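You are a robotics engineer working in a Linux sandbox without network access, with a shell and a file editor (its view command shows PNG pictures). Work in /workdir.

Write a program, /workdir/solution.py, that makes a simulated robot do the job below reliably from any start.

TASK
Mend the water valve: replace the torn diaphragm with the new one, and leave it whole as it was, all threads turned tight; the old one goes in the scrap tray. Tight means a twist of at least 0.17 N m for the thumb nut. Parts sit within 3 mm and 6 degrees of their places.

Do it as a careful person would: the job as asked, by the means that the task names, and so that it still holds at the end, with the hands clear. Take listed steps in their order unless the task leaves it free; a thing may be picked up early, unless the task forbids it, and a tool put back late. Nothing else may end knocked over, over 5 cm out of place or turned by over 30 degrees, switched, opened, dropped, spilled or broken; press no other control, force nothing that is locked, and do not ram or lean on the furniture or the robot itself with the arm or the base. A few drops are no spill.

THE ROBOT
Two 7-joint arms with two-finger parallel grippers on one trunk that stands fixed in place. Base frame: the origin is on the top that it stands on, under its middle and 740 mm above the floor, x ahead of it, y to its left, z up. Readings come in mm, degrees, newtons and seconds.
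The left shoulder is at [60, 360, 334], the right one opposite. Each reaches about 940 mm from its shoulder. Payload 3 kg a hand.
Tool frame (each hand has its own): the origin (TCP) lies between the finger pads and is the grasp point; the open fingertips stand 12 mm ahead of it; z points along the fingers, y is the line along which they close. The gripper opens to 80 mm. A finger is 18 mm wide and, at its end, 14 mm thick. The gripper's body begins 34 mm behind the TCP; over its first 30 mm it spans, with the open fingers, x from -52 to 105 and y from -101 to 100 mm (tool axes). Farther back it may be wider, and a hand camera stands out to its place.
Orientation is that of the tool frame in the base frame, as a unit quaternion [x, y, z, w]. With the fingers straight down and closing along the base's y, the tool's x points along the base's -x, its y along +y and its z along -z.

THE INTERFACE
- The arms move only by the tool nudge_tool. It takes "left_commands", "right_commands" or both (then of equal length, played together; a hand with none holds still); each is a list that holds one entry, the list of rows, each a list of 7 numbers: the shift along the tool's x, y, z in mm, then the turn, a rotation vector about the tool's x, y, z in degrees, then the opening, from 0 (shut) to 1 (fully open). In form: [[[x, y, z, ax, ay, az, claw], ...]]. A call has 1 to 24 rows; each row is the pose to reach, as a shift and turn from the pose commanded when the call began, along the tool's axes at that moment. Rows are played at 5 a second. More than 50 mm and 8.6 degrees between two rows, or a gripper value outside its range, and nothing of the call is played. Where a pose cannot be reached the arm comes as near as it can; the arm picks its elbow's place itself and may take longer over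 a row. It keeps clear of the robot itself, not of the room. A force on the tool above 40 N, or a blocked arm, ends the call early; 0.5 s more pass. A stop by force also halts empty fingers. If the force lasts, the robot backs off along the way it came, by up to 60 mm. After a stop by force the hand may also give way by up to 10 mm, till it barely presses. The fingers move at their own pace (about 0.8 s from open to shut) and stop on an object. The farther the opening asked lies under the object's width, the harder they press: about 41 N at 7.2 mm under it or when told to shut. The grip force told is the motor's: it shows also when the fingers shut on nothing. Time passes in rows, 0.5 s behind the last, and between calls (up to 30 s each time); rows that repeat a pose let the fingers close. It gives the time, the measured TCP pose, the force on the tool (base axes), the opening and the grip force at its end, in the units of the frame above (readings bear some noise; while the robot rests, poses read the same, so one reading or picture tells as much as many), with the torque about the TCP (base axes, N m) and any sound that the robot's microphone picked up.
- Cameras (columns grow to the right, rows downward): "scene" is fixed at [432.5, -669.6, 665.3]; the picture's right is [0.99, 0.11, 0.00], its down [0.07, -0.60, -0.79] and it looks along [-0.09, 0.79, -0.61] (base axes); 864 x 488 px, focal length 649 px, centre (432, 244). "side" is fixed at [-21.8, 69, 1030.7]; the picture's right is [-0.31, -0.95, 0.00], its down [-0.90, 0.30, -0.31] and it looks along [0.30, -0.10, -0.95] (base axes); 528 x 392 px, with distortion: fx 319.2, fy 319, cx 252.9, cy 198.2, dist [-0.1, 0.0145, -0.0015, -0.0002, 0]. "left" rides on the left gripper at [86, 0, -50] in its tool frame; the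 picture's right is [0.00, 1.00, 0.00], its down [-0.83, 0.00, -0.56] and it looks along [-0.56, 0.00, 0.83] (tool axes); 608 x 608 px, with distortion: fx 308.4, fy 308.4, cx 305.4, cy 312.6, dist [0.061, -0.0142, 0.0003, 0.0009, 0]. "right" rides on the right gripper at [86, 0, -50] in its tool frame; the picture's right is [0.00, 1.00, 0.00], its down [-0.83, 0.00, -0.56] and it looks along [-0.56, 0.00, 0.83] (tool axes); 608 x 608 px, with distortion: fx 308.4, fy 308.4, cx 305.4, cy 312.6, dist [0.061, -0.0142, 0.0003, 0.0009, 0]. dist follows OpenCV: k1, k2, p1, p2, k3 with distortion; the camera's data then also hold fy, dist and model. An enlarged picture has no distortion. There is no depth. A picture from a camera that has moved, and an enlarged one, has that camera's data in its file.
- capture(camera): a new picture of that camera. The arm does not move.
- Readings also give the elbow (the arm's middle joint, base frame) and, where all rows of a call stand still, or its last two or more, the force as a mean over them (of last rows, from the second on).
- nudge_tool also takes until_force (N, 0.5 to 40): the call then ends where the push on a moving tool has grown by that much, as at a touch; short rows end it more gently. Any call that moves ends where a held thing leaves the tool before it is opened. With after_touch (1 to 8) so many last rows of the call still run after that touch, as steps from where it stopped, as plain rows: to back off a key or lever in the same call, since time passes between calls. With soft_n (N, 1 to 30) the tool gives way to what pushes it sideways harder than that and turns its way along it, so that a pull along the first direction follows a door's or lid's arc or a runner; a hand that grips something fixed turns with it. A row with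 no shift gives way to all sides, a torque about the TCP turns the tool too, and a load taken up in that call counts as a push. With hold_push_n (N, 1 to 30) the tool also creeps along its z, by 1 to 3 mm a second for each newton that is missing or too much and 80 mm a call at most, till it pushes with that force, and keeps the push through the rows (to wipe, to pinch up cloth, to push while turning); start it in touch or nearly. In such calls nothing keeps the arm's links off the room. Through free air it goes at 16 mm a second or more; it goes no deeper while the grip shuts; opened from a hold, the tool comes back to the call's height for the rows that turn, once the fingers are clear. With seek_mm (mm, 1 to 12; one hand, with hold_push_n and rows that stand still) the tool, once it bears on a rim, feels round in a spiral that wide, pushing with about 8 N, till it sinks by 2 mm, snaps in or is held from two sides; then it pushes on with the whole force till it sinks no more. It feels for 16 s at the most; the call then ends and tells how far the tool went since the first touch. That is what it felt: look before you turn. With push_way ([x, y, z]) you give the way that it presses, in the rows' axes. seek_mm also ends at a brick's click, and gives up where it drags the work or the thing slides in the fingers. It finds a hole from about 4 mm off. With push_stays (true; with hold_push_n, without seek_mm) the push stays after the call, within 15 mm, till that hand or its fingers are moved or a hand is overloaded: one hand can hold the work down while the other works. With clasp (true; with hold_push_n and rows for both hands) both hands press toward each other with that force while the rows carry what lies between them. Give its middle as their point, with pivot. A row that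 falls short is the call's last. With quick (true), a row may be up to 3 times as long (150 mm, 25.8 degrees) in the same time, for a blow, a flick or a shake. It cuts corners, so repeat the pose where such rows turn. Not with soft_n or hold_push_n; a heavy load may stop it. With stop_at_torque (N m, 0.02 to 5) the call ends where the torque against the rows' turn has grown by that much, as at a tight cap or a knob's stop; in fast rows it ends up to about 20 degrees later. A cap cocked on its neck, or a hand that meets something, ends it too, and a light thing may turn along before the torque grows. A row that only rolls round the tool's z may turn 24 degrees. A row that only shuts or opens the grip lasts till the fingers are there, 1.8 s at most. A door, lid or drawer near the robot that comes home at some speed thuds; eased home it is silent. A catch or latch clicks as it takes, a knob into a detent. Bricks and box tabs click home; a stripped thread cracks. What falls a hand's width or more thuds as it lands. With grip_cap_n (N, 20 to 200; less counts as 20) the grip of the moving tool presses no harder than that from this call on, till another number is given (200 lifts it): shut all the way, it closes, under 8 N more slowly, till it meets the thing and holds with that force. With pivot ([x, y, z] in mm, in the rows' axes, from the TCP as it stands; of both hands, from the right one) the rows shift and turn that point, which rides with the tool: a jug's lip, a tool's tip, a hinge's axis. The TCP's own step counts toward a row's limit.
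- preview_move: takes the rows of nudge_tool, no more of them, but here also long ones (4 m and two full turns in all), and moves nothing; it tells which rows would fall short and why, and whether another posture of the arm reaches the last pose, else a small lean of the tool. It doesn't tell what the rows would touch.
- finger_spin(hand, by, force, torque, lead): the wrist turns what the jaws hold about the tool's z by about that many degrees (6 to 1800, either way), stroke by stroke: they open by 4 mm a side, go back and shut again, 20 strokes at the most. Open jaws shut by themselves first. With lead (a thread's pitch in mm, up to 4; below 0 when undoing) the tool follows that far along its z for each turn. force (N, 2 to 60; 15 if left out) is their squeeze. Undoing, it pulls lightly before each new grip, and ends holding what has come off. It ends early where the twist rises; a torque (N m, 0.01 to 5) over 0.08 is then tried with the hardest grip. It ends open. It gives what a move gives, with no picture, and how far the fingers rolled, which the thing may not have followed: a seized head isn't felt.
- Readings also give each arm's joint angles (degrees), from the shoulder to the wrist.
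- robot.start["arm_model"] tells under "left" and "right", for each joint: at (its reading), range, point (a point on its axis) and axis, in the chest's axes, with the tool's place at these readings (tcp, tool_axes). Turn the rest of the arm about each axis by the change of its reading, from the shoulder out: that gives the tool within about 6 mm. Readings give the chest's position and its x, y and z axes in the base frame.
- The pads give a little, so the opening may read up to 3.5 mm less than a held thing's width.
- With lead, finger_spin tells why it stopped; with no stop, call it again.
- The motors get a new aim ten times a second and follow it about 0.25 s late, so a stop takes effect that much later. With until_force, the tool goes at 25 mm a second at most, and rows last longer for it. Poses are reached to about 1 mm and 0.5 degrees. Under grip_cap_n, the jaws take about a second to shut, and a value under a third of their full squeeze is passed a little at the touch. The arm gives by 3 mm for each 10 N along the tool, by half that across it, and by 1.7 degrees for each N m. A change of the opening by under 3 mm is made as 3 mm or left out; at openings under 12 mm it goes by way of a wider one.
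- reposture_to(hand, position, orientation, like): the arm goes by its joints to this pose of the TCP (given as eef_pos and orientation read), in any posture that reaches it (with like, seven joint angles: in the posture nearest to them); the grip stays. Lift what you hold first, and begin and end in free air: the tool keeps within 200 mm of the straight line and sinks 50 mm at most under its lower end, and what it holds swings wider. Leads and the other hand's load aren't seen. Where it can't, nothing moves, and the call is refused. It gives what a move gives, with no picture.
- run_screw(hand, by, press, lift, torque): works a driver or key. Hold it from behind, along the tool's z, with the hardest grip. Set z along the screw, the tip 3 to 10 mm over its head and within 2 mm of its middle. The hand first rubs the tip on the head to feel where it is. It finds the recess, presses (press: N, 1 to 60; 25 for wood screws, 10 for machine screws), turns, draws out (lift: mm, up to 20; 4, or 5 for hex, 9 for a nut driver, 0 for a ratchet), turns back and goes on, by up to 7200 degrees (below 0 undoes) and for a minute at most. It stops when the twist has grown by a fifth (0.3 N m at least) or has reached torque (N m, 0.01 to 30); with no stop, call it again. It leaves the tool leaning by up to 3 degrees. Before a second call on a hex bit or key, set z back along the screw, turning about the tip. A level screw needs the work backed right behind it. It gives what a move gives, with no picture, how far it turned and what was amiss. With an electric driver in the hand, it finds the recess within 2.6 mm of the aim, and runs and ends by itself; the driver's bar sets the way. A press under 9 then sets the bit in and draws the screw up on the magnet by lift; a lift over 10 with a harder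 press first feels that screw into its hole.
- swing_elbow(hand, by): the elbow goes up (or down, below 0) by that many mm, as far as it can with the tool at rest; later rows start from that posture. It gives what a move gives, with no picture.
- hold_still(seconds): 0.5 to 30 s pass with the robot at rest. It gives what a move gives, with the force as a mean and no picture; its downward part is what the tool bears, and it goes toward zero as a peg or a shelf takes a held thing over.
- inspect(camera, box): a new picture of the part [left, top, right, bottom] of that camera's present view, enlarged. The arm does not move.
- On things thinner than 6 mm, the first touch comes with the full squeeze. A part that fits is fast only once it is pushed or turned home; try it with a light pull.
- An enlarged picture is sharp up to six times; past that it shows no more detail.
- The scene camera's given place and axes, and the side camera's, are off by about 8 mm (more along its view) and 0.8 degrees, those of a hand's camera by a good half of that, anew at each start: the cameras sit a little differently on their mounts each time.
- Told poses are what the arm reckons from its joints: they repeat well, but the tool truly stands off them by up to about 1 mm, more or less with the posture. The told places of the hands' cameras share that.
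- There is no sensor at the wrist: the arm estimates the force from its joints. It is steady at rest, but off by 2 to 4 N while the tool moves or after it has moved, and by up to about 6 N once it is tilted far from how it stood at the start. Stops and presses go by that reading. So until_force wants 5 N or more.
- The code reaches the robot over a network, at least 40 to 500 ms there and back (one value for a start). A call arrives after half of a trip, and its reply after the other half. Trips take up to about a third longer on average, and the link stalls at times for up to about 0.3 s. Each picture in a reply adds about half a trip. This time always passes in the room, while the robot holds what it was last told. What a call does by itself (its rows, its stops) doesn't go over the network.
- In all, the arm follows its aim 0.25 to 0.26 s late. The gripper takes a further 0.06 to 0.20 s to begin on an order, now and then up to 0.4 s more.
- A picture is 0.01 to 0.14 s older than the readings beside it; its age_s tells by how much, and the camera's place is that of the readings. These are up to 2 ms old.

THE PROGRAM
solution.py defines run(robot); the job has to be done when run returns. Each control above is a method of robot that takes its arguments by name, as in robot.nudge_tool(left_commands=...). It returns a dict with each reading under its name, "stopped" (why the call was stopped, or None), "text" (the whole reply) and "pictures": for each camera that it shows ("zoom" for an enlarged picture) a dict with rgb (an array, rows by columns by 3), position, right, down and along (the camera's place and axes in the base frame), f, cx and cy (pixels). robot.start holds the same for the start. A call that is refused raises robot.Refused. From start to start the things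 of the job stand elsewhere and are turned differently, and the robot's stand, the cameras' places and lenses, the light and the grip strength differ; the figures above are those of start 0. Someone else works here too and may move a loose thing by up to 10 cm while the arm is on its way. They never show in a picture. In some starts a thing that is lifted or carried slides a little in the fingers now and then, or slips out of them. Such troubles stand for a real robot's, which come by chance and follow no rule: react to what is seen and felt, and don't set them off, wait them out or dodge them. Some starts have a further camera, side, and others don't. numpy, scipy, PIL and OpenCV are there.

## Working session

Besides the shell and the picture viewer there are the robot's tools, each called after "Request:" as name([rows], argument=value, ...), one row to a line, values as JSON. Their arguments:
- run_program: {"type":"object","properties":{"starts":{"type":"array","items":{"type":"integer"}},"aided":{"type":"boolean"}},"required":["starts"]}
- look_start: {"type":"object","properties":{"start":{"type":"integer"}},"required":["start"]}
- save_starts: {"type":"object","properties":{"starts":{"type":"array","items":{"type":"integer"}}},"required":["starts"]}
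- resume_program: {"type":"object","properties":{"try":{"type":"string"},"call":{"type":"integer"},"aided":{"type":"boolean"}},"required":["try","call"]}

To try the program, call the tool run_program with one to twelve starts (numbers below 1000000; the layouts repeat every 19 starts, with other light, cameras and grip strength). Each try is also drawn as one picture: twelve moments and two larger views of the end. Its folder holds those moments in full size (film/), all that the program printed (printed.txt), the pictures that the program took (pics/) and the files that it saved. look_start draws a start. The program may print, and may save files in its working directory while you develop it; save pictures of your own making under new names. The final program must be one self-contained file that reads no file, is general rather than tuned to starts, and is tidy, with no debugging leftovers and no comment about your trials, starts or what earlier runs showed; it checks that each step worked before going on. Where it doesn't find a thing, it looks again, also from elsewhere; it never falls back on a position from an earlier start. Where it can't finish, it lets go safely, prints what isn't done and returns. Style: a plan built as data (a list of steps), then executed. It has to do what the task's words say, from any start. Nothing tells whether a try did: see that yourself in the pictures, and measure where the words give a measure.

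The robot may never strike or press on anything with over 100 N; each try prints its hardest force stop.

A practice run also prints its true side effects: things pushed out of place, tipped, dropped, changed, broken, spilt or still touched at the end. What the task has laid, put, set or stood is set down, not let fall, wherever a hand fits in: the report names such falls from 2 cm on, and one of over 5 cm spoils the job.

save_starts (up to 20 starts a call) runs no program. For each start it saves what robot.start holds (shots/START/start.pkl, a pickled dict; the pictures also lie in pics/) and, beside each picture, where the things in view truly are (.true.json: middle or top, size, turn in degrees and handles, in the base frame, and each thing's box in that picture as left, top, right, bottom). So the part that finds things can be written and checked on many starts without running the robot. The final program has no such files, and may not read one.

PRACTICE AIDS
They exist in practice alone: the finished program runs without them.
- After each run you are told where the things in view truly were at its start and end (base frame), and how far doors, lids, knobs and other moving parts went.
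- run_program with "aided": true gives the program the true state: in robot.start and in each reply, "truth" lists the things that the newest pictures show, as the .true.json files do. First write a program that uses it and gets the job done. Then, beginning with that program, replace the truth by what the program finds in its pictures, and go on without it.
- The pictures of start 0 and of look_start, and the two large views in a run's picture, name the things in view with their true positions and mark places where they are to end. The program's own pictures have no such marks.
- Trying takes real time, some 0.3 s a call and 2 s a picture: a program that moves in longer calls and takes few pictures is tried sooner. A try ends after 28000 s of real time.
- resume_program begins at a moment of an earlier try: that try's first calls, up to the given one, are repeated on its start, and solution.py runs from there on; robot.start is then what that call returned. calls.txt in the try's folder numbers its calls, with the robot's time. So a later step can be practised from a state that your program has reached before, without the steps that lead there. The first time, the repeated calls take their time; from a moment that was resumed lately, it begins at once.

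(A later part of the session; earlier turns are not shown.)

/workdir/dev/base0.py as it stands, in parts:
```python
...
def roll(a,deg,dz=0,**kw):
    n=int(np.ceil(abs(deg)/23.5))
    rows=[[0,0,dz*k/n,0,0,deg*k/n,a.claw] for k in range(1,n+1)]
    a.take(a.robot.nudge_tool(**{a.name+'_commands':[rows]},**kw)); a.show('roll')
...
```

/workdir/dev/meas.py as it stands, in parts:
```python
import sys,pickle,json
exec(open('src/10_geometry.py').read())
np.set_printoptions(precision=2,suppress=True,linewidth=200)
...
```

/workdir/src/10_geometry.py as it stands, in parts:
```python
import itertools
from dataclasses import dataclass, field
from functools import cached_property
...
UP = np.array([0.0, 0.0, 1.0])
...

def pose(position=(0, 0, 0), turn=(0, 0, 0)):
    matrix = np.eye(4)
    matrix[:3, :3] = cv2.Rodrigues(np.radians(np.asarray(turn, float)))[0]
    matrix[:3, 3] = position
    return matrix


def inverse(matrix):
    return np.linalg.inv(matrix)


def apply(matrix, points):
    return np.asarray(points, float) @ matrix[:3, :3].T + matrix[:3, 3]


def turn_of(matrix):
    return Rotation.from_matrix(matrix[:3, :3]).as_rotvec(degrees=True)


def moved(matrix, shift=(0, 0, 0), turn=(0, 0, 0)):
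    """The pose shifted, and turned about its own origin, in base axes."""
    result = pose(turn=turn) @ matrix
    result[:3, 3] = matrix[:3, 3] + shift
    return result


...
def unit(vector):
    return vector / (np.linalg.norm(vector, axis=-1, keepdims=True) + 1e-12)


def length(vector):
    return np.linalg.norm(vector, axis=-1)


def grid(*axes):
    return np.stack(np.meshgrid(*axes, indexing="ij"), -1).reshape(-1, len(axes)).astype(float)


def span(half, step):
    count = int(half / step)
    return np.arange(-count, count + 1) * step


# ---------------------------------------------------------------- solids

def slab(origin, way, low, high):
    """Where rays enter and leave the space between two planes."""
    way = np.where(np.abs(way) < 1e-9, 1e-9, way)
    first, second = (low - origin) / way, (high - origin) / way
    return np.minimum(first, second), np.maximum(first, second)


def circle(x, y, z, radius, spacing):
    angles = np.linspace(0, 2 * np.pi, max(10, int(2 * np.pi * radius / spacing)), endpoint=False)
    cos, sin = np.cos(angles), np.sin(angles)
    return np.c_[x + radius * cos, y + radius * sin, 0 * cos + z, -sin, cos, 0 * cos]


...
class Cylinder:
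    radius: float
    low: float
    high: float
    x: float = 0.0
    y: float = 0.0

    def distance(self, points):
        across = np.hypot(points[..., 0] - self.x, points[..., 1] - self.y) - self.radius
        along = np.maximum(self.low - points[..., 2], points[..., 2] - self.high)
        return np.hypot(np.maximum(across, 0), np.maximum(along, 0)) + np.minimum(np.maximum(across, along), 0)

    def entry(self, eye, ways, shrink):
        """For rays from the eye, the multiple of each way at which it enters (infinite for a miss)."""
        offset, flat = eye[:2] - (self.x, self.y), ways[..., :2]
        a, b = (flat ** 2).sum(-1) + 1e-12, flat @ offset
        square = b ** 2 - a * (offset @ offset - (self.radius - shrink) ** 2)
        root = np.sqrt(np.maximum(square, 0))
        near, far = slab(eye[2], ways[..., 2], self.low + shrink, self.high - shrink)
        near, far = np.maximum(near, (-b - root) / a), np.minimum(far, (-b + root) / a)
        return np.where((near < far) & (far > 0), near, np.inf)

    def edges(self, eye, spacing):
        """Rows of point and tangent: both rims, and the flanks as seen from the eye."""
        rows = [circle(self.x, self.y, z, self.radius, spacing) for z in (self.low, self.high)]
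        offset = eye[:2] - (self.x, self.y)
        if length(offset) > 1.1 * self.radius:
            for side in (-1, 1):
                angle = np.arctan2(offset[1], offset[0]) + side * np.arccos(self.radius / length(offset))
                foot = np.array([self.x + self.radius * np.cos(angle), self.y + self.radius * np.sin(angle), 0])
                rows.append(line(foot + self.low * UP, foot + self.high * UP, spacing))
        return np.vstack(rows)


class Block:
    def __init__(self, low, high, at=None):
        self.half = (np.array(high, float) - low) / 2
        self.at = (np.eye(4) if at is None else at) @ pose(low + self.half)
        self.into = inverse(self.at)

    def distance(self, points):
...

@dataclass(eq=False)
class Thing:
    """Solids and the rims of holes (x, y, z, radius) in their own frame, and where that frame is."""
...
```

View /workdir/dev/a.png

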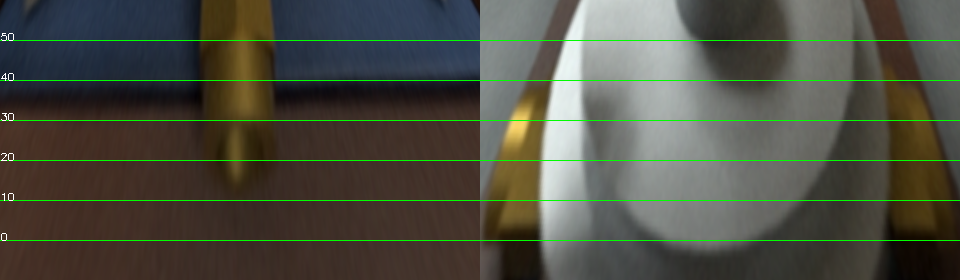

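```bash
cd /workdir; cp src/10_geometry.py dev/old_geometry.py; sed -i "s#src/10_geometry.py#dev/old_geometry.py#" dev/meas.py
cat > src/00_head.py <<'E'
"""Mend the water valve: swap the torn diaphragm for the new one and close the valve again.

Every thing is modelled by a few cylinders and blocks. The same models serve to find the things (their
edges are fitted to the hand cameras' pictures) and to keep the hands clear of them. The job itself is
the list PLAN at the end of this file.
"""
E
python3 - <<'E'
s=open('src/10_geometry.py').read()
s=s[:s.index('@dataclass(eq=False)\nclass Thing')]
s=s.replace("from dataclasses import dataclass, field","from dataclasses import dataclass, field, replace")
s=s.replace('''    y: float = 0.0

    def distance(self, points):
        across = np.hypot(points[..., 0] - self.x, points[..., 1] - self.y) - self.radius
''','''    y: float = 0.0
    bore: float = -np.inf

    def distance(self, points):
        out = np.hypot(points[..., 0] - self.x, points[..., 1] - self.y)
        across = np.maximum(out - self.radius, self.bore - out)
''')
s=s.replace('''        offset, flat = eye[:2] - (self.x, self.y), ways[..., :2]
        a, b = (flat ** 2).sum(-1) + 1e-12, flat @ offset
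        square = b ** 2 - a * (offset @ offset - (self.radius - shrink) ** 2)
        root = np.sqrt(np.maximum(square, 0))
        near, far = slab(eye[2], ways''','''        offset, flat = eye[..., :2] - (self.x, self.y), ways[..., :2] + 1e-6
        a, b = (flat ** 2).sum(-1), (flat * offset).sum(-1)
        root = np.sqrt(np.maximum(b ** 2 - a * ((offset ** 2).sum(-1) - (self.radius - shrink) ** 2), 0))
        near, far = slab(eye[..., 2], ways''')
s=s.replace('''        return np.vstack(rows)


class Block''','''        return np.vstack(rows)

    def skin(self, spacing):
        rings = [(z, self.radius) for z in steps(self.low, self.high, spacing)]
        rings += [(z, radius) for z in (self.low, self.high) for radius in np.arange(1, self.radius - 1, spacing)]
        return np.vstack([circle(self.x, self.y, z, radius, spacing)[:, :3] for z, radius in rings])


class Block''')
s=s.replace('''# ---------------------------------------------------------------- solids''','''def steps(low, high, spacing):
    return np.linspace(low, high, int(np.ceil((high - low) / spacing)) + 1)


# ---------------------------------------------------------------- solids''')
s=s.rstrip('\n')+'''

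    def skin(self, spacing):
        points = grid(*(steps(-half, half, spacing) for half in self.half))
        return apply(self.at, points[np.isclose(np.abs(points), self.half).any(1)])


@dataclass(eq=False)
class Thing:
    """A shape in its own frame, and where that frame is believed to be."""
    name: str
    solids: list                                 # these show edges
    fillers: list = field(default_factory=list)  # these only take up room
    rims: list = field(default_factory=list)     # further circles: x, y, z, radius
    tint: str = None
    pose: np.ndarray = None

    @cached_property
    def skin(self):
        return np.vstack([solid.skin(6) for solid in self.solids + self.fillers])

    @cached_property
    def middle(self):
        return (self.skin.min(0) + self.skin.max(0)) / 2

    @cached_property
    def radius(self):
        return length(self.skin - self.middle).max()

    @property
    def centre(self):
        return apply(self.pose, self.middle)

    def distance(self, points):
        local = apply(inverse(self.pose), points)
        return np.min([solid.distance(local) for solid in self.solids + self.fillers], axis=0)

    def entry(self, at, eye, ways, shrink=0.0):
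        eye, ways = apply(inverse(at), eye), ways @ at[:3, :3]
        return np.min([solid.entry(eye, ways, shrink) for solid in self.solids + self.fillers], axis=0)

    def top(self, points, margin):
        """Height of the thing, grown by the margin, at the points' x and y."""
        sky, heights = 1000.0, np.full(len(points), -np.inf)
        near = length(points[:, :2] - self.centre[:2]) < self.radius + 2 * margin
        if near.any():
            eyes = points[near] * (1, 1, 0) + sky * UP
            heights[near] = sky - self.entry(self.pose, eyes, -UP, -margin)
        return heights

    def outline(self, at, eye, spacing):
        """Points and tangents (base frame) of the edges that the eye would see with the thing at a pose."""
        local_eye = apply(inverse(at), eye)
        rows = np.vstack([solid.edges(local_eye, spacing) for solid in self.solids]
                         + [circle(*rim, spacing) for rim in self.rims])
        points = apply(at, rows[:, :3])
        shown = self.entry(at, eye, points - eye, 0.12) >= 1
        return points[shown], rows[shown, 3:] @ at[:3, :3].T


class Group:
    """Things that are fitted to a picture as one rigid whole, in the frame of the first."""
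    tint = None

    def __init__(self, things):
        first = things[0]
        self.name, self.pose, self.middle, self.radius = first.name, first.pose, first.middle, first.radius
        self.members = {thing: inverse(first.pose) @ thing.pose for thing in things}

    def outline(self, at, eye, spacing):
        outlines = [thing.outline(at @ offset, eye, spacing) for thing, offset in self.members.items()]
        points, tangents = (np.vstack(rows) for rows in zip(*outlines))
        shown = np.all([thing.entry(at @ offset, eye, points - eye, 0.3) >= 1
                        for thing, offset in self.members.items()], axis=0)
        return points[shown], tangents[shown]


def headroom(points, things, margin):
    """How far the points could sink before they came within the margin of the table or of a thing."""
    floor = np.max([thing.top(points, margin) for thing in things] + [np.full(len(points), margin)], axis=0)
    return (points[:, 2] - floor).min()
'''
open('src/10_geometry.py','w').write(s)
E
cat > src/20_models.py <<'E'


# ---------------------------------------------------------------- the things of the job

STUD_Y = 52.0        # the studs stand this far to either side of the valve's axis
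STUD_TOP = 21.0      # above the rim of the valve body, which is the origin of the valve's frame
RIM_HEIGHT = 46.5    # above the table
PITCH = 1.0
THREAD = 6.3         # a nut rises by this much before it is free
TRAY_FLOOR = 4.0


@dataclass(eq=False)
class Part(Thing):
    """A part of the valve. Its frame is at the middle of its underside, z along its axis."""
    hold: tuple = None        # the hold from above: height of the TCP, width between the pads
    handles: tuple = ()       # where else it can be gripped across its axis: height, width
    seat: tuple = (0, 0, 0)   # where it is let go in the valve's frame
    lead_in: float = 0.0      # how far above the seat it first meets something
    rights_itself: float = 0  # let go at this tilt or less, it settles upright
    keyed: bool = False       # its turn about its axis matters
    seated: bool = True
    sure: bool = True         # its pose is known well enough to reach for it


def thumb_nut(name, y):
    return Part(name, [Cylinder(7.3, 0, 16), Cylinder(12.05, 16, 28)], rims=[(0, 0, 28, 3.1)], tint="brass",
                hold=(25, 24), handles=((23, 24), (19, 24)), seat=(0, y, 6 + THREAD),
                lead_in=STUD_TOP - 6 - THREAD, rights_itself=10)


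def valve_cover():
    ears = [Cylinder(12, 0, 6, y=y) for y in (-STUD_Y, STUD_Y)]
    return Part("cover", [Cylinder(38, 0, 6), Cylinder(31, 6, 21), Cylinder(11, 21, 37)] + ears,
                [Block((-9.4, -47, -0.3), (9.4, 47, 6.3))],
                [(0, 0, 37, 4.55), (0, -STUD_Y, 6, 3.45), (0, STUD_Y, 6, 3.45)], tint="grey",
                hold=(35, 22), handles=((31, 22), (35, 22), (16, 62)), lead_in=30, rights_itself=40, keyed=True)


def push_plate():
    return Part("push plate", [Cylinder(24, 0, 3), Cylinder(11, 3, 15), Cylinder(4, 15, 46)],
                rims=[(0, 0, 47, 3)], tint="grey", hold=(19, 22),
                handles=((13, 22), (26, 8), (33, 8), (40, 8), (2, 48)), lead_in=12, rights_itself=40)


def diaphragm(name, tint, seated):
    return Part(name, [Cylinder(32.5, 1, 4), Cylinder(7, 4, 15)], [Cylinder(10, 0, 1)], [(0, 0, 16, 6)],
                tint=tint, hold=(18, 14), handles=((12, 14), (15, 14), (2.5, 65)), seat=(0, 0, -4), lead_in=4,
                rights_itself=60, seated=seated)


def valve_body():
    solids = [Cylinder(38, -14.5, 0, bore=33), Block((-45, -85, -39.3), (45, 85, -39))]
    fillers = [Cylinder(31, -39, -14.5, bore=26), Block((-9.8, -49, -11.3), (9.8, -35, 0.3)),
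               Block((-9.8, 35, -11.3), (9.8, 49, 0.3)), Block((-52, -10, -35), (-28, 10, -14)),
               Block((28, -10, -35), (52, 10, -14))]
    fillers += [Cylinder(6.5, -39, -33.5, x, y) for x in (-33, 33) for y in (-73, 73)]
    rims = []
    for y in (-STUD_Y, STUD_Y):
        solids += [Cylinder(11, -11, 0, y=y), Cylinder(3, 0, STUD_TOP - 1, y=y)]
        rims.append((0, y, STUD_TOP, 2))
    return Thing("valve body", solids, fillers, rims)


def walls(half_x, half_y, thickness, low, high, corner=0.0):
    """The four walls of a rectangle, which stop short of its corners."""
    return [Block((-along + corner, across - thickness, low), (along - corner, across, high), pose(turn=(0, 0, yaw)))
            for yaw, along, across in zip((0, 90, 180, 270), (half_x, half_y) * 2, (half_y, half_x) * 2)]


def valve_frame():
    return Thing("valve's frame", walls(59.5, 99.5, 12, 11.7, 12), walls(59.5, 99.5, 12, 0, 12))


def scrap_tray():
    return Thing("scrap tray", walls(65, 55, 3, 21.7, 22, corner=11),
                 walls(65, 55, 3, 0, 22) + [Block((-65, -55, 0), (65, 55, TRAY_FLOOR))], tint="orange")


def leaflet():
    lean = pose((0, -96.5, 2.5), (-28, 0, 0))
    return Thing("leaflet", [Block((-210, 0, 0), (210, 0.3, 297), lean)],
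                 [Block((-210, 0, 0), (210, 6, 297), lean), Block((-200, -90, 0), (200, 96.5, 2))])


def robot_body(shoulders):
    """The camera mast between the arms, and the arms' feet."""
    solids = [Cylinder(55, 0, 50), Cylinder(48, 50, 95), Block((-110, -32, 95), (75, 32, 117)),
              Block((-18, -18, 0), (18, 18, 700), pose((0, 0, 115), (0, -17, 0)))]
    for x, y, _ in shoulders:
        solids += [Cylinder(75, 0, 140, x, y), Cylinder(62, 140, 260, x, y), Cylinder(115, 260, 400, x, y),
                   Block((x - 155, y - 95, 0), (x, y + 95, 80))]
    return Thing("robot", solids, pose=pose())


def fingers(width):
    """Blocks of the two fingers in the tool frame."""
    blocks = []
    for yaw in (0, 180):
        pad = pose(turn=(0, 0, yaw)) @ pose((0, width / 2, 0))
        blocks += [Block((-9, 0, -7), (9, 14, 12), pad),
                   Block((-11, -1, -32), (11, 10, 0), pad @ pose((0, 7, -6), (22, 0, 0)))]
    return blocks


PALM = np.vstack([Block((-19, -102, -50), (19, 102, -34)).skin(8),
                  Block((-28, -102, -108), (28, 102, -60)).skin(20),
                  Block((-54, -15, -86), (-30, 15, -46)).skin(12),
                  Block((-13, -13, -26), (13, 13, 0), pose((86, 0, -50), (0, -34, 0))).skin(13),
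                  Block((30, -6, -98), (76, 6, -70)).skin(16),
                  Block((-80, -80, -150), (30, 30, -118)).skin(40)])
E
cat > src/30_vision.py <<'E'


# ---------------------------------------------------------------- seeing

TINTS = {"red": (0, 18, 0.4), "orange": (24, 14, 0.4), "brass": (45, 20, 0.3),
         "blue": (217, 30, 0.25)}  # hue, how far from it, least saturation
DIRECTIONS = 8    # edges are sorted into this many directions
COARSE = 4        # pixels to a cell of a depth map
GOOD = 0.5        # share of a thing's outline that has to be found in a picture


class View:
    """A picture of a hand camera. The mount is the camera's true pose in its told frame."""

    def __init__(self, picture, mount, white, blockers):
        self.told = pose(picture["position"])
        axes = np.array([picture["right"], picture["down"], picture["along"]]).T
        self.told[:3, :3] = Rotation.from_matrix(axes).as_matrix()
        self.mount, self.blockers = mount, blockers
        self.focal = np.array([picture["f"], picture.get("fy", picture["f"])])
        self.principal = np.array([picture["cx"], picture["cy"]]) - 0.5
        self.distortion = np.array(picture.get("dist", np.zeros(5)), float)
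        self.image = cv2.GaussianBlur((picture["rgb"] * (128 / white)).astype(np.float32), (0, 0), 0.8)
        self.size = np.array(self.image.shape[1::-1])

    @property
    def pose(self):
        return self.told @ self.mount

    @property
    def eye(self):
        return self.pose[:3, 3]

    def scale(self, point):
        """Pixels to a millimetre at a point."""
        return self.focal[0] / length(point - self.eye)

    def project(self, points):
        """Pixels and depths of points."""
        local = apply(inverse(self.pose), points)
        depth = np.maximum(local[..., 2], 1e-3)
        x, y = np.clip(local[..., 0] / depth, -3, 3), np.clip(local[..., 1] / depth, -3, 3)
        if self.distortion.any():
            k1, k2, p1, p2, k3 = self.distortion
            r = np.minimum(x * x + y * y, 2.2)
            gain = 1 + r * (k1 + r * (k2 + r * k3)) + 2 * p1 * y + 2 * p2 * x
            x, y = x * gain + p2 * r, y * gain + p1 * r
        return np.stack([x, y], -1) * self.focal + self.principal, depth

    def normals(self, points, tangents):
        along = unit(self.project(points + 0.1 * tangents)[0] - self.project(points)[0])
        return along[:, ::-1] * (-1, 1)

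    def depth_map(self, things):
        """Depth of the nearest of these things, or of the hand's own fingers, over the picture."""
        columns, rows = self.size // COARSE
        pixels = (grid(range(rows), range(columns))[:, ::-1] + 0.5) * COARSE
        flat = cv2.undistortPoints(((pixels - self.principal) / self.focal)[None], np.eye(3), self.distortion)
        ways = np.c_[flat.reshape(-1, 2), np.ones(len(pixels))] @ self.pose[:3, :3].T
        depths, directions = np.full(len(ways), np.inf), unit(ways)
        for thing in things:
            near = length(np.cross(directions, thing.centre - self.eye)) < thing.radius
            depths[near] = np.minimum(depths[near], thing.entry(thing.pose, self.eye, ways[near]))
        return depths.reshape(rows, columns)

    @cached_property
    def gradients(self):
        return [cv2.Sobel(self.image, cv2.CV_32F, dx, 1 - dx) / 8 for dx in (1, 0)]

    @cached_property
    def grain(self):
        """The gradient that noise alone gives."""
        return max(0.35, np.percentile(np.hypot(*map(length, self.gradients))[::3, ::3], 35))

    def tinted(self, tint):
        hue, saturation, _ = cv2.split(cv2.cvtColor(self.image + 4, cv2.COLOR_RGB2HSV))
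        if tint == "grey":
            return saturation < 0.3
        middle, width, least = TINTS[tint]
        return (np.abs((hue - middle + 180) % 360 - 180) < width) & (saturation > least)

    def edges(self, tint):
        """Edge pixels that border on a tint, and the direction bin of every pixel."""
        strongest = np.hypot(*self.gradients).argmax(2)[..., None]
        dx, dy = (np.take_along_axis(gradient, strongest, 2)[..., 0] for gradient in self.gradients)
        found = cv2.Canny((dx * 50).astype(np.int16), (dy * 50).astype(np.int16),
                          50 * (0.6 + self.grain), 50 * (1.5 + 2 * self.grain), L2gradient=True) > 0
        return found & self.near_tint(tint), direction_bin(dx, dy)

    def near_tint(self, tint):
        if tint is None:
            return np.ones(self.image.shape[:2], bool)
        return cv2.dilate(self.tinted(tint).astype(np.uint8), np.ones((7, 7), np.uint8)) > 0


def direction_bin(dx, dy):
    return np.round(np.arctan2(dy, dx) / np.pi * DIRECTIONS).astype(int) % DIRECTIONS


@dataclass
class Sighting:
    pose: np.ndarray
    support: float = 0.0   # share of the edges in view that lie on edges of the picture
    in_view: float = 0.0   # share of the outline that is in view

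    @property
    def merit(self):
        return self.support * min(1.0, 0.4 + 1.5 * self.in_view)


class Finder:
    """Finds one thing in some views, given the other things that may hide it."""

    def __init__(self, thing, views, others):
        self.thing, self.views, self.others = thing, views, others
        self.depths = {view: view.depth_map(others + view.blockers) for view in views}
        self.tints = {view: view.near_tint(thing.tint) for view in views}

    def visible(self, view, points):
        """Whole pixels of points, and which of them are in the picture and not hidden."""
        pixels, depth = view.project(points)
        inside = ((pixels > 3) & (pixels < view.size - 5)).all(-1)
        x, y = np.moveaxis(np.where(inside[..., None], pixels + 0.5, 0).astype(int), -1, 0)
        front = self.depths[view][y // COARSE, x // COARSE]
        return x, y, inside & (depth * (1 - 6 / view.focal[0]) - 3 < front)

    @cached_property
    def fresh_edges(self):
        """For each view the edges of the thing's tint, by direction, that no other thing accounts for."""
        result = {}
        for view in self.views:
            found, direction = view.edges(self.thing.tint)
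            known = np.zeros((DIRECTIONS,) + found.shape, np.uint8)
            for other in self.others:
                points, tangents = other.outline(other.pose, view.eye, max(0.5, 2.5 / view.scale(other.centre)))
                x, y, shown = self.visible(view, points)
                for shift in (-1, 0, 1):
                    bins = (direction_bin(*view.normals(points, tangents).T) + shift) % DIRECTIONS
                    known[bins[shown], y[shown], x[shown]] = 1
            result[view] = np.array([found & (direction == index) & ~cv2.dilate(layer, np.ones((5, 5))).astype(bool)
                                     for index, layer in enumerate(known)])
        return result

    @cached_property
    def edge_distances(self):
        return {view: np.array([cv2.distanceTransform((~layer).astype(np.uint8), cv2.DIST_L2, 3)
                                for layer in edges | np.roll(edges, 1, 0) | np.roll(edges, -1, 0)])
                for view, edges in self.fresh_edges.items()}

    def likely_centres(self, centres, count):
        """Those centres round which all views show fresh edges in all directions."""
        total, weight = np.zeros(len(centres)), np.full(len(centres), 0.5)
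        for view, edges in self.fresh_edges.items():
            x, y, shown = self.visible(view, centres)
            reach = (0.9 * self.thing.radius * view.scale(centres) + 2).astype(int)
            (x0, x1), (y0, y1) = (np.clip([at - reach, at + reach], 0, size) for at, size in zip((x, y), view.size))
            for layer in edges:
                sums = cv2.integral(layer.astype(np.uint8))
                inside = sums[y1, x1] - sums[y0, x1] - sums[y1, x0] + sums[y0, x0]
                total += shown * np.tanh(inside / (0.6 * reach)) / DIRECTIONS
            weight += shown
        return centres[np.argsort(-total / weight)[:count]]

    def rank(self, centres, turns, step, count):
        """The best distinct poses among all that put the thing's middle at a centre with one of the turns."""
        thing = self.thing
        hits, tries = np.zeros((2, len(turns), len(centres)))
        cells = np.unique(np.round((centres - centres.mean(0))[:, :2] / max(110, thing.radius)), axis=0,
                          return_inverse=True)[1].ravel()
        for cell, (index, turn), view in itertools.product(np.unique(cells), enumerate(turns), self.views):
            members = cells == cell
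            middle = centres[members].mean(0)
            points, tangents = thing.outline(pose(middle) @ turn @ pose(-thing.middle), view.eye, thing.radius / 5)
            x, y, shown = self.visible(view, centres[members, None] + (points - middle))
            gaps = self.edge_distances[view][direction_bin(*view.normals(points, tangents).T), y, x]
            hits[index, members] += (shown / (1 + (gaps / max(1.5, 0.7 * step * view.scale(middle))) ** 2)).sum(1)
            tries[index, members] += 0.75 * shown.sum(1) + 0.25 * len(points)
        scores, best = hits / (tries + 1), []
        rotations = np.array(turns)[:, :3, :3].reshape(-1, 9)
        while len(best) < count and scores.max() > 0:
            index, place = np.unravel_index(scores.argmax(), scores.shape)
            best.append(pose(centres[place]) @ turns[index] @ pose(-thing.middle))
            alike = length(rotations - rotations[index]) < 0.6
            scores[np.ix_(alike, length(centres - centres[place]) < 2.5 * step)] = 0
        return best

    def match(self, view, at, reach):
        """Pairs the outline at a pose with the picture's edges within reach (pixels) of it."""
        scale = view.scale(apply(at, self.thing.middle))
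        points, tangents = self.thing.outline(at, view.eye, max(self.thing.radius / 40, 4 / scale))
        x, y, shown = self.visible(view, points)
        points, tangents, tinted = points[shown], tangents[shown], self.tints[view][y[shown], x[shown]]
        if not len(points):
            return points, np.zeros((0, 2)), np.zeros(0), np.zeros(0), len(shown)
        normals, offsets = view.normals(points, tangents), span(reach + 1, 0.5)
        along = normals[:, ::-1] * (1, -1)
        probes = view.project(points)[0][:, None] + offsets[:, None] * normals[:, None]
        dx, dy = (sum(cv2.remap(gradient, (probes + shift * along[:, None]).astype(np.float32), None, cv2.INTER_CUBIC)
                      for shift in (-1, 1)) / 2 for gradient in view.gradients)
        across, lengthwise = (length(dx * way[:, :1, None] + dy * way[:, 1:, None]) for way in (normals, along))
        before, here, after = across[:, :-2], across[:, 1:-1], across[:, 2:]
        peaks = (here > before) & (here >= after) & (here > 0.5 + 1.3 * view.grain) & (here > 2 * lengthwise[:, 1:-1])
        strength = peaks * here / (here + 2 + 2 * view.grain) * tinted[:, None]
        pick = np.arange(len(points)), (strength * np.exp(-(offsets[1:-1] / reach) ** 2)).argmax(1)
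        bend = np.minimum(before[pick] - 2 * here[pick] + after[pick], -1e-6)
        gaps = offsets[1:-1][pick[1]] + np.clip(0.25 * (before[pick] - after[pick]) / bend, -0.5, 0.5)
        return points, normals, gaps, strength[pick], len(shown)

    def fit(self, start, spread, reach, prior=None):
        """Draws a pose onto the edges, from reach (mm) away.

        The spread tells how far (mm, degrees; own axes) the thing may plausibly be from the prior pose.
        """
        prior = start if prior is None else prior
        at, stiffness = start, np.diag(1 / np.square(np.array(spread, float)))
        for share in (1, 0.7, 0.45, 0.25, 0.12, 0, 0):
            offset = inverse(prior) @ at
            matrix, pull = stiffness.copy(), -stiffness @ np.r_[offset[:3, 3], turn_of(offset)]
            on_edge = shown = total = 0
            for view in self.views:
                scale = view.scale(apply(at, self.thing.middle))
                pixels = max(2.0, 0.4 * scale, share * reach * scale)
                points, normals, gaps, strength, count = self.match(view, at, pixels)
                levers = np.radians(points - at[:3, 3])
                shifts = [0 * points + axis for axis in at[:3, :3].T] + [np.cross(axis, levers) for axis in at[:3, :3].T]
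                slopes = ((view.project(points + 0.1 * np.array(shifts))[0] - view.project(points)[0]) * normals).sum(2) * 10
                weights = strength / (1 + (gaps / (0.3 * pixels)) ** 2) ** 2 / (0.3 * pixels) ** 2 / 4
                matrix += slopes * weights @ slopes.T
                pull += slopes @ (weights * gaps)
                on_edge += ((strength > 0) & (np.abs(gaps) < 0.5 * pixels)).sum()
                shown, total = shown + len(points), total + count
            change = np.linalg.solve(matrix, pull)
            at = at @ pose(change[:3], change[3:])
        return Sighting(at, on_edge / (shown + 3), shown / (total + 1))

    def near(self, guess, reach, spread, yaws=(0,), rise=0.0):
        """The best sighting within reach (mm) beside a guess, and within rise above or below it."""
        step = min(reach / 3, self.thing.radius / 12)
        centres = apply(guess, self.thing.middle) + grid(span(reach, step), span(reach, step), span(rise, step))
        if len(centres) > 3000:
            centres = self.likely_centres(centres, 3000)
        turns = [moved(guess, -guess[:3, 3], (0, 0, yaw)) for yaw in yaws]
        sightings = [self.fit(start, spread, 1.5 * step) for start in self.rank(centres, turns, step, 4)]
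        return max(sightings, key=lambda sighting: sighting.merit, default=Sighting(guess))
E
cat > dev/lib.py <<'E'
import glob,pickle,time,json,sys
from PIL import Image
exec(''.join(open(f).read() for f in sorted(glob.glob('/workdir/src/*.py'))))
np.set_printoptions(precision=2,suppress=True,linewidth=200)
def overlay(f,view,at,size=None):
    im=np.clip(view.image,0,255).astype(np.uint8).copy()
    px=max(2,.4*view.scale(at[:3,3]))
    P,n,g,s,c=f.match(view,at,px)
    for p,ok in zip(view.project(P)[0],(s>0)&(abs(g)<px/2)): cv2.circle(im,tuple(np.round(p*16).astype(int).tolist()),18,(0,255,0) if ok else (255,0,255),-1,cv2.LINE_AA,4)
    return im if size is None else cv2.resize(im,(size,size),interpolation=cv2.INTER_AREA)
def save(ims,cols=3,name='/workdir/dev/a.png'):
    ims=list(ims)
    while len(ims)%cols: ims.append(ims[0]*0)
    Image.fromarray(np.vstack([np.hstack(ims[i:i+cols]) for i in range(0,len(ims),cols)])).save(name)
def ps(T): return f"{T[:3,3]} {turn_of(T)}"
def sh(tag,s): print(tag,ps(s.pose),'sup %.2f view %.2f'%(s.support,s.in_view))
E
cat > dev/t1.py <<'E'
exec(open('dev/lib.py').read())
mount=np.load('dev/mount2b.npy')
L5=pickle.load(open('runs/005_start2/log.pkl','rb')); L7=pickle.load(open('runs/007_start2/log.pkl','rb'))
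white=np.median(L7[3]['rgb'][:300].reshape(-1,3),0); print(white)
def mk(p,m=mount):
    T=np.eye(4);T[:3,:3]=p['R'];T[:3,3]=p['tcp']
    return View(p,m,white,[Thing('f',fingers(p['width']),pose=T)])
body=valve_body(); body.pose=pose((280,50,46.5)); frame=valve_frame(); frame.pose=pose((280,50,0))
cov=valve_cover(); cov.pose=body.pose; pl=push_plate(); pl.pose=body.pose
n1=thumb_nut('a',-52); n2=thumb_nut('b',52)
n1.pose=body.pose@pose((0,-52,6)); n2.pose=body.pose@pose((0,52,6))
old=diaphragm('old','grey',True); old.pose=body.pose@pose((0,0,-4))
rb=robot_body([(60,360,0),(60,-360,0)])
D=[]
sv=[mk(p) for p in L7 if p['tag']=='survey'][1:]
print([v.grain for v in sv])
t=time.time(); G=Group([body,frame,cov,n1,n2]); f=Finder(G,sv[:1],[]); s=f.near(pose((270,40,46.5)),25,(20,20,.5,.3,.3,10),yaws=range(-90,90,10)); sh('valve',s); D.append(overlay(f,sv[0],s.pose)); print(time.time()-t)
known=[body,frame,cov,n1,n2,rb]
lf=leaflet(); t=time.time(); f=Finder(lf,sv,known); s=f.near(pose((550,0,0),(0,0,-90)),400,(50,50,.5,.2,.2,10),yaws=range(-40,41,5)); sh('leaf',s); D.append(overlay(f,sv[1],s.pose)); print(time.time()-t); lf.pose=s.pose; known.append(lf)
tr=scrap_tray(); t=time.time(); f=Finder(tr,sv,known); s=f.near(pose((300,0,0)),500,(50,50,.5,.2,.2,10),yaws=range(0,180,10)); sh('tray',s); D.append(overlay(f,sv[0],s.pose)); print(time.time()-t); tr.pose=s.pose; known.append(tr)
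nw=diaphragm('n','red',False); t=time.time(); f=Finder(nw,sv,known); s=f.near(pose((300,0,0)),500,(50,50,.5,.2,.2,10)); sh('new',s); print(time.time()-t)
for p in L5:
    v=mk(p); t=time.time()
    if p['tag']=='nutpark':
        f=Finder(n1,[v],[]); s=f.near(pose((p['tcp'][0]+3,p['tcp'][1]+4,0)),10,(10,10,1.5,.5,.5,1)); sh('nut',s)
    elif p['tag']=='nutheld':
        f=Finder(n1,[v],[]); s=f.near(pose(p['tcp']-(0,0,25)),4,(3,3,3,3,3,1),rise=4); sh('held',s); print(p['tcp']); im=overlay(f,v,s.pose)
    elif p['tag']=='coverpark':
        f=Finder(cov,[v],[]); s=f.near(pose((395,135,0)),12,(10,10,1.5,.5,.5,10),yaws=(-6,0,6)); sh('cover',s)
    elif p['tag']=='coverheld':
        f=Finder(cov,[v],[]); s=f.near(pose(p['tcp']-(0,0,35)),4,(3,3,3,3,3,3),rise=4); sh('cheld',s); print(p['tcp']); D.append(overlay(f,v,s.pose)); cov.pose=s.pose
        f=Finder(body,[v],[cov,frame,pl]); s=f.near(body.pose,4,(3,3,1,1,1,2)); sh(' body',s)
    elif p['tag'] in('plate','old'):
        f=Finder(body,[v],[frame]+[pl]*(p['tag']=='plate')); s=f.near(body.pose,4,(3,3,1,1,1,2)); sh('body',s); im2=overlay(f,v,s.pose); body.pose=s.pose
        th=pl if p['tag']=='plate' else old
        f=Finder(th,[v],[body]); s=f.near(body.pose@pose(th.seat),4,(3,3,1,1,1,2)); sh('  '+th.name,s)
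    else: continue
    print('   t %.2f'%(time.time()-t))
save(D+[im,im2])
E
python3 dev/t1.py
```

```text
[119. 123. 120.]
[np.float32(1.0912615), np.float32(1.0445379)]
valve [281.7   49.25  46.6 ] [ 0.13 -0.1  -0.35] sup 0.68 view 1.00
0.482771635055542
leaf [593.58 -71.64   0.33] [  0.03   0.19 -81.1 ] sup 0.97 view 0.33
0.8494458198547363
tray [ 241.57 -185.81    0.01] [  0.01   0.01 100.49] sup 0.55 view 0.51
3.2590065002441406
new [235.35 245.11  -0.04] [0.   0.01 0.  ] sup 0.71 view 0.99
0.3317444324493408
held [278.23  -2.93 113.9 ] [0.63 0.44 0.  ] sup 0.84 view 0.88
[278.9  -3.4 138.8]
   t 0.16
nut [400.06 -60.46   0.39] [-0.44 -0.08 -0.  ] sup 0.79 view 1.00
   t 0.21
held [280.17 102.48 113.4 ] [ 0.99 -0.27 -0.  ] sup 0.84 view 0.93
[280.2 102.3 138.5]
   t 0.15
nut [400.1    0.37   0.15] [-0.41 -0.17  0.  ] sup 0.86 view 1.00
   t 0.19
cheld [280.59  48.42 112.15] [-0.46 -0.55 -0.3 ] sup 0.80 view 0.92
[278.9  48.6 145.5]
 body [280.83  49.34  46.5 ] [-0.89 -0.44 -0.41] sup 0.86 view 0.90
   t 0.31
cover [401.74 130.62   0.71] [ 0.01 -0.11 -4.66] sup 0.90 view 1.00
   t 0.17
body [281.01  49.27  46.42] [-0.85 -0.4  -0.3 ] sup 0.72 view 0.87
  push plate [280.78  49.41  46.55] [-0.98 -0.42 -0.3 ] sup 0.86 view 1.00
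   t 0.34
body [280.13  49.64  47.06] [-1.22  0.05 -0.26] sup 0.72 view 0.59
  push plate [280.28  49.62  46.55] [-0.85 -0.1  -0.25] sup 0.85 view 1.00
   t 0.33
body [280.12  49.61  46.77] [-1.08 -0.03 -0.33] sup 0.66 view 0.58
  old [279.96  49.45  42.37] [-0.94 -0.16 -0.33] sup 0.85 view 0.89
   t 0.33
body [280.22  49.37  47.28] [-0.83  0.6  -0.34] sup 0.58 view 0.72
  old [280.33  49.2   42.44] [-1.03 -0.37 -0.34] sup 0.90 view 0.80
   t 0.31
```

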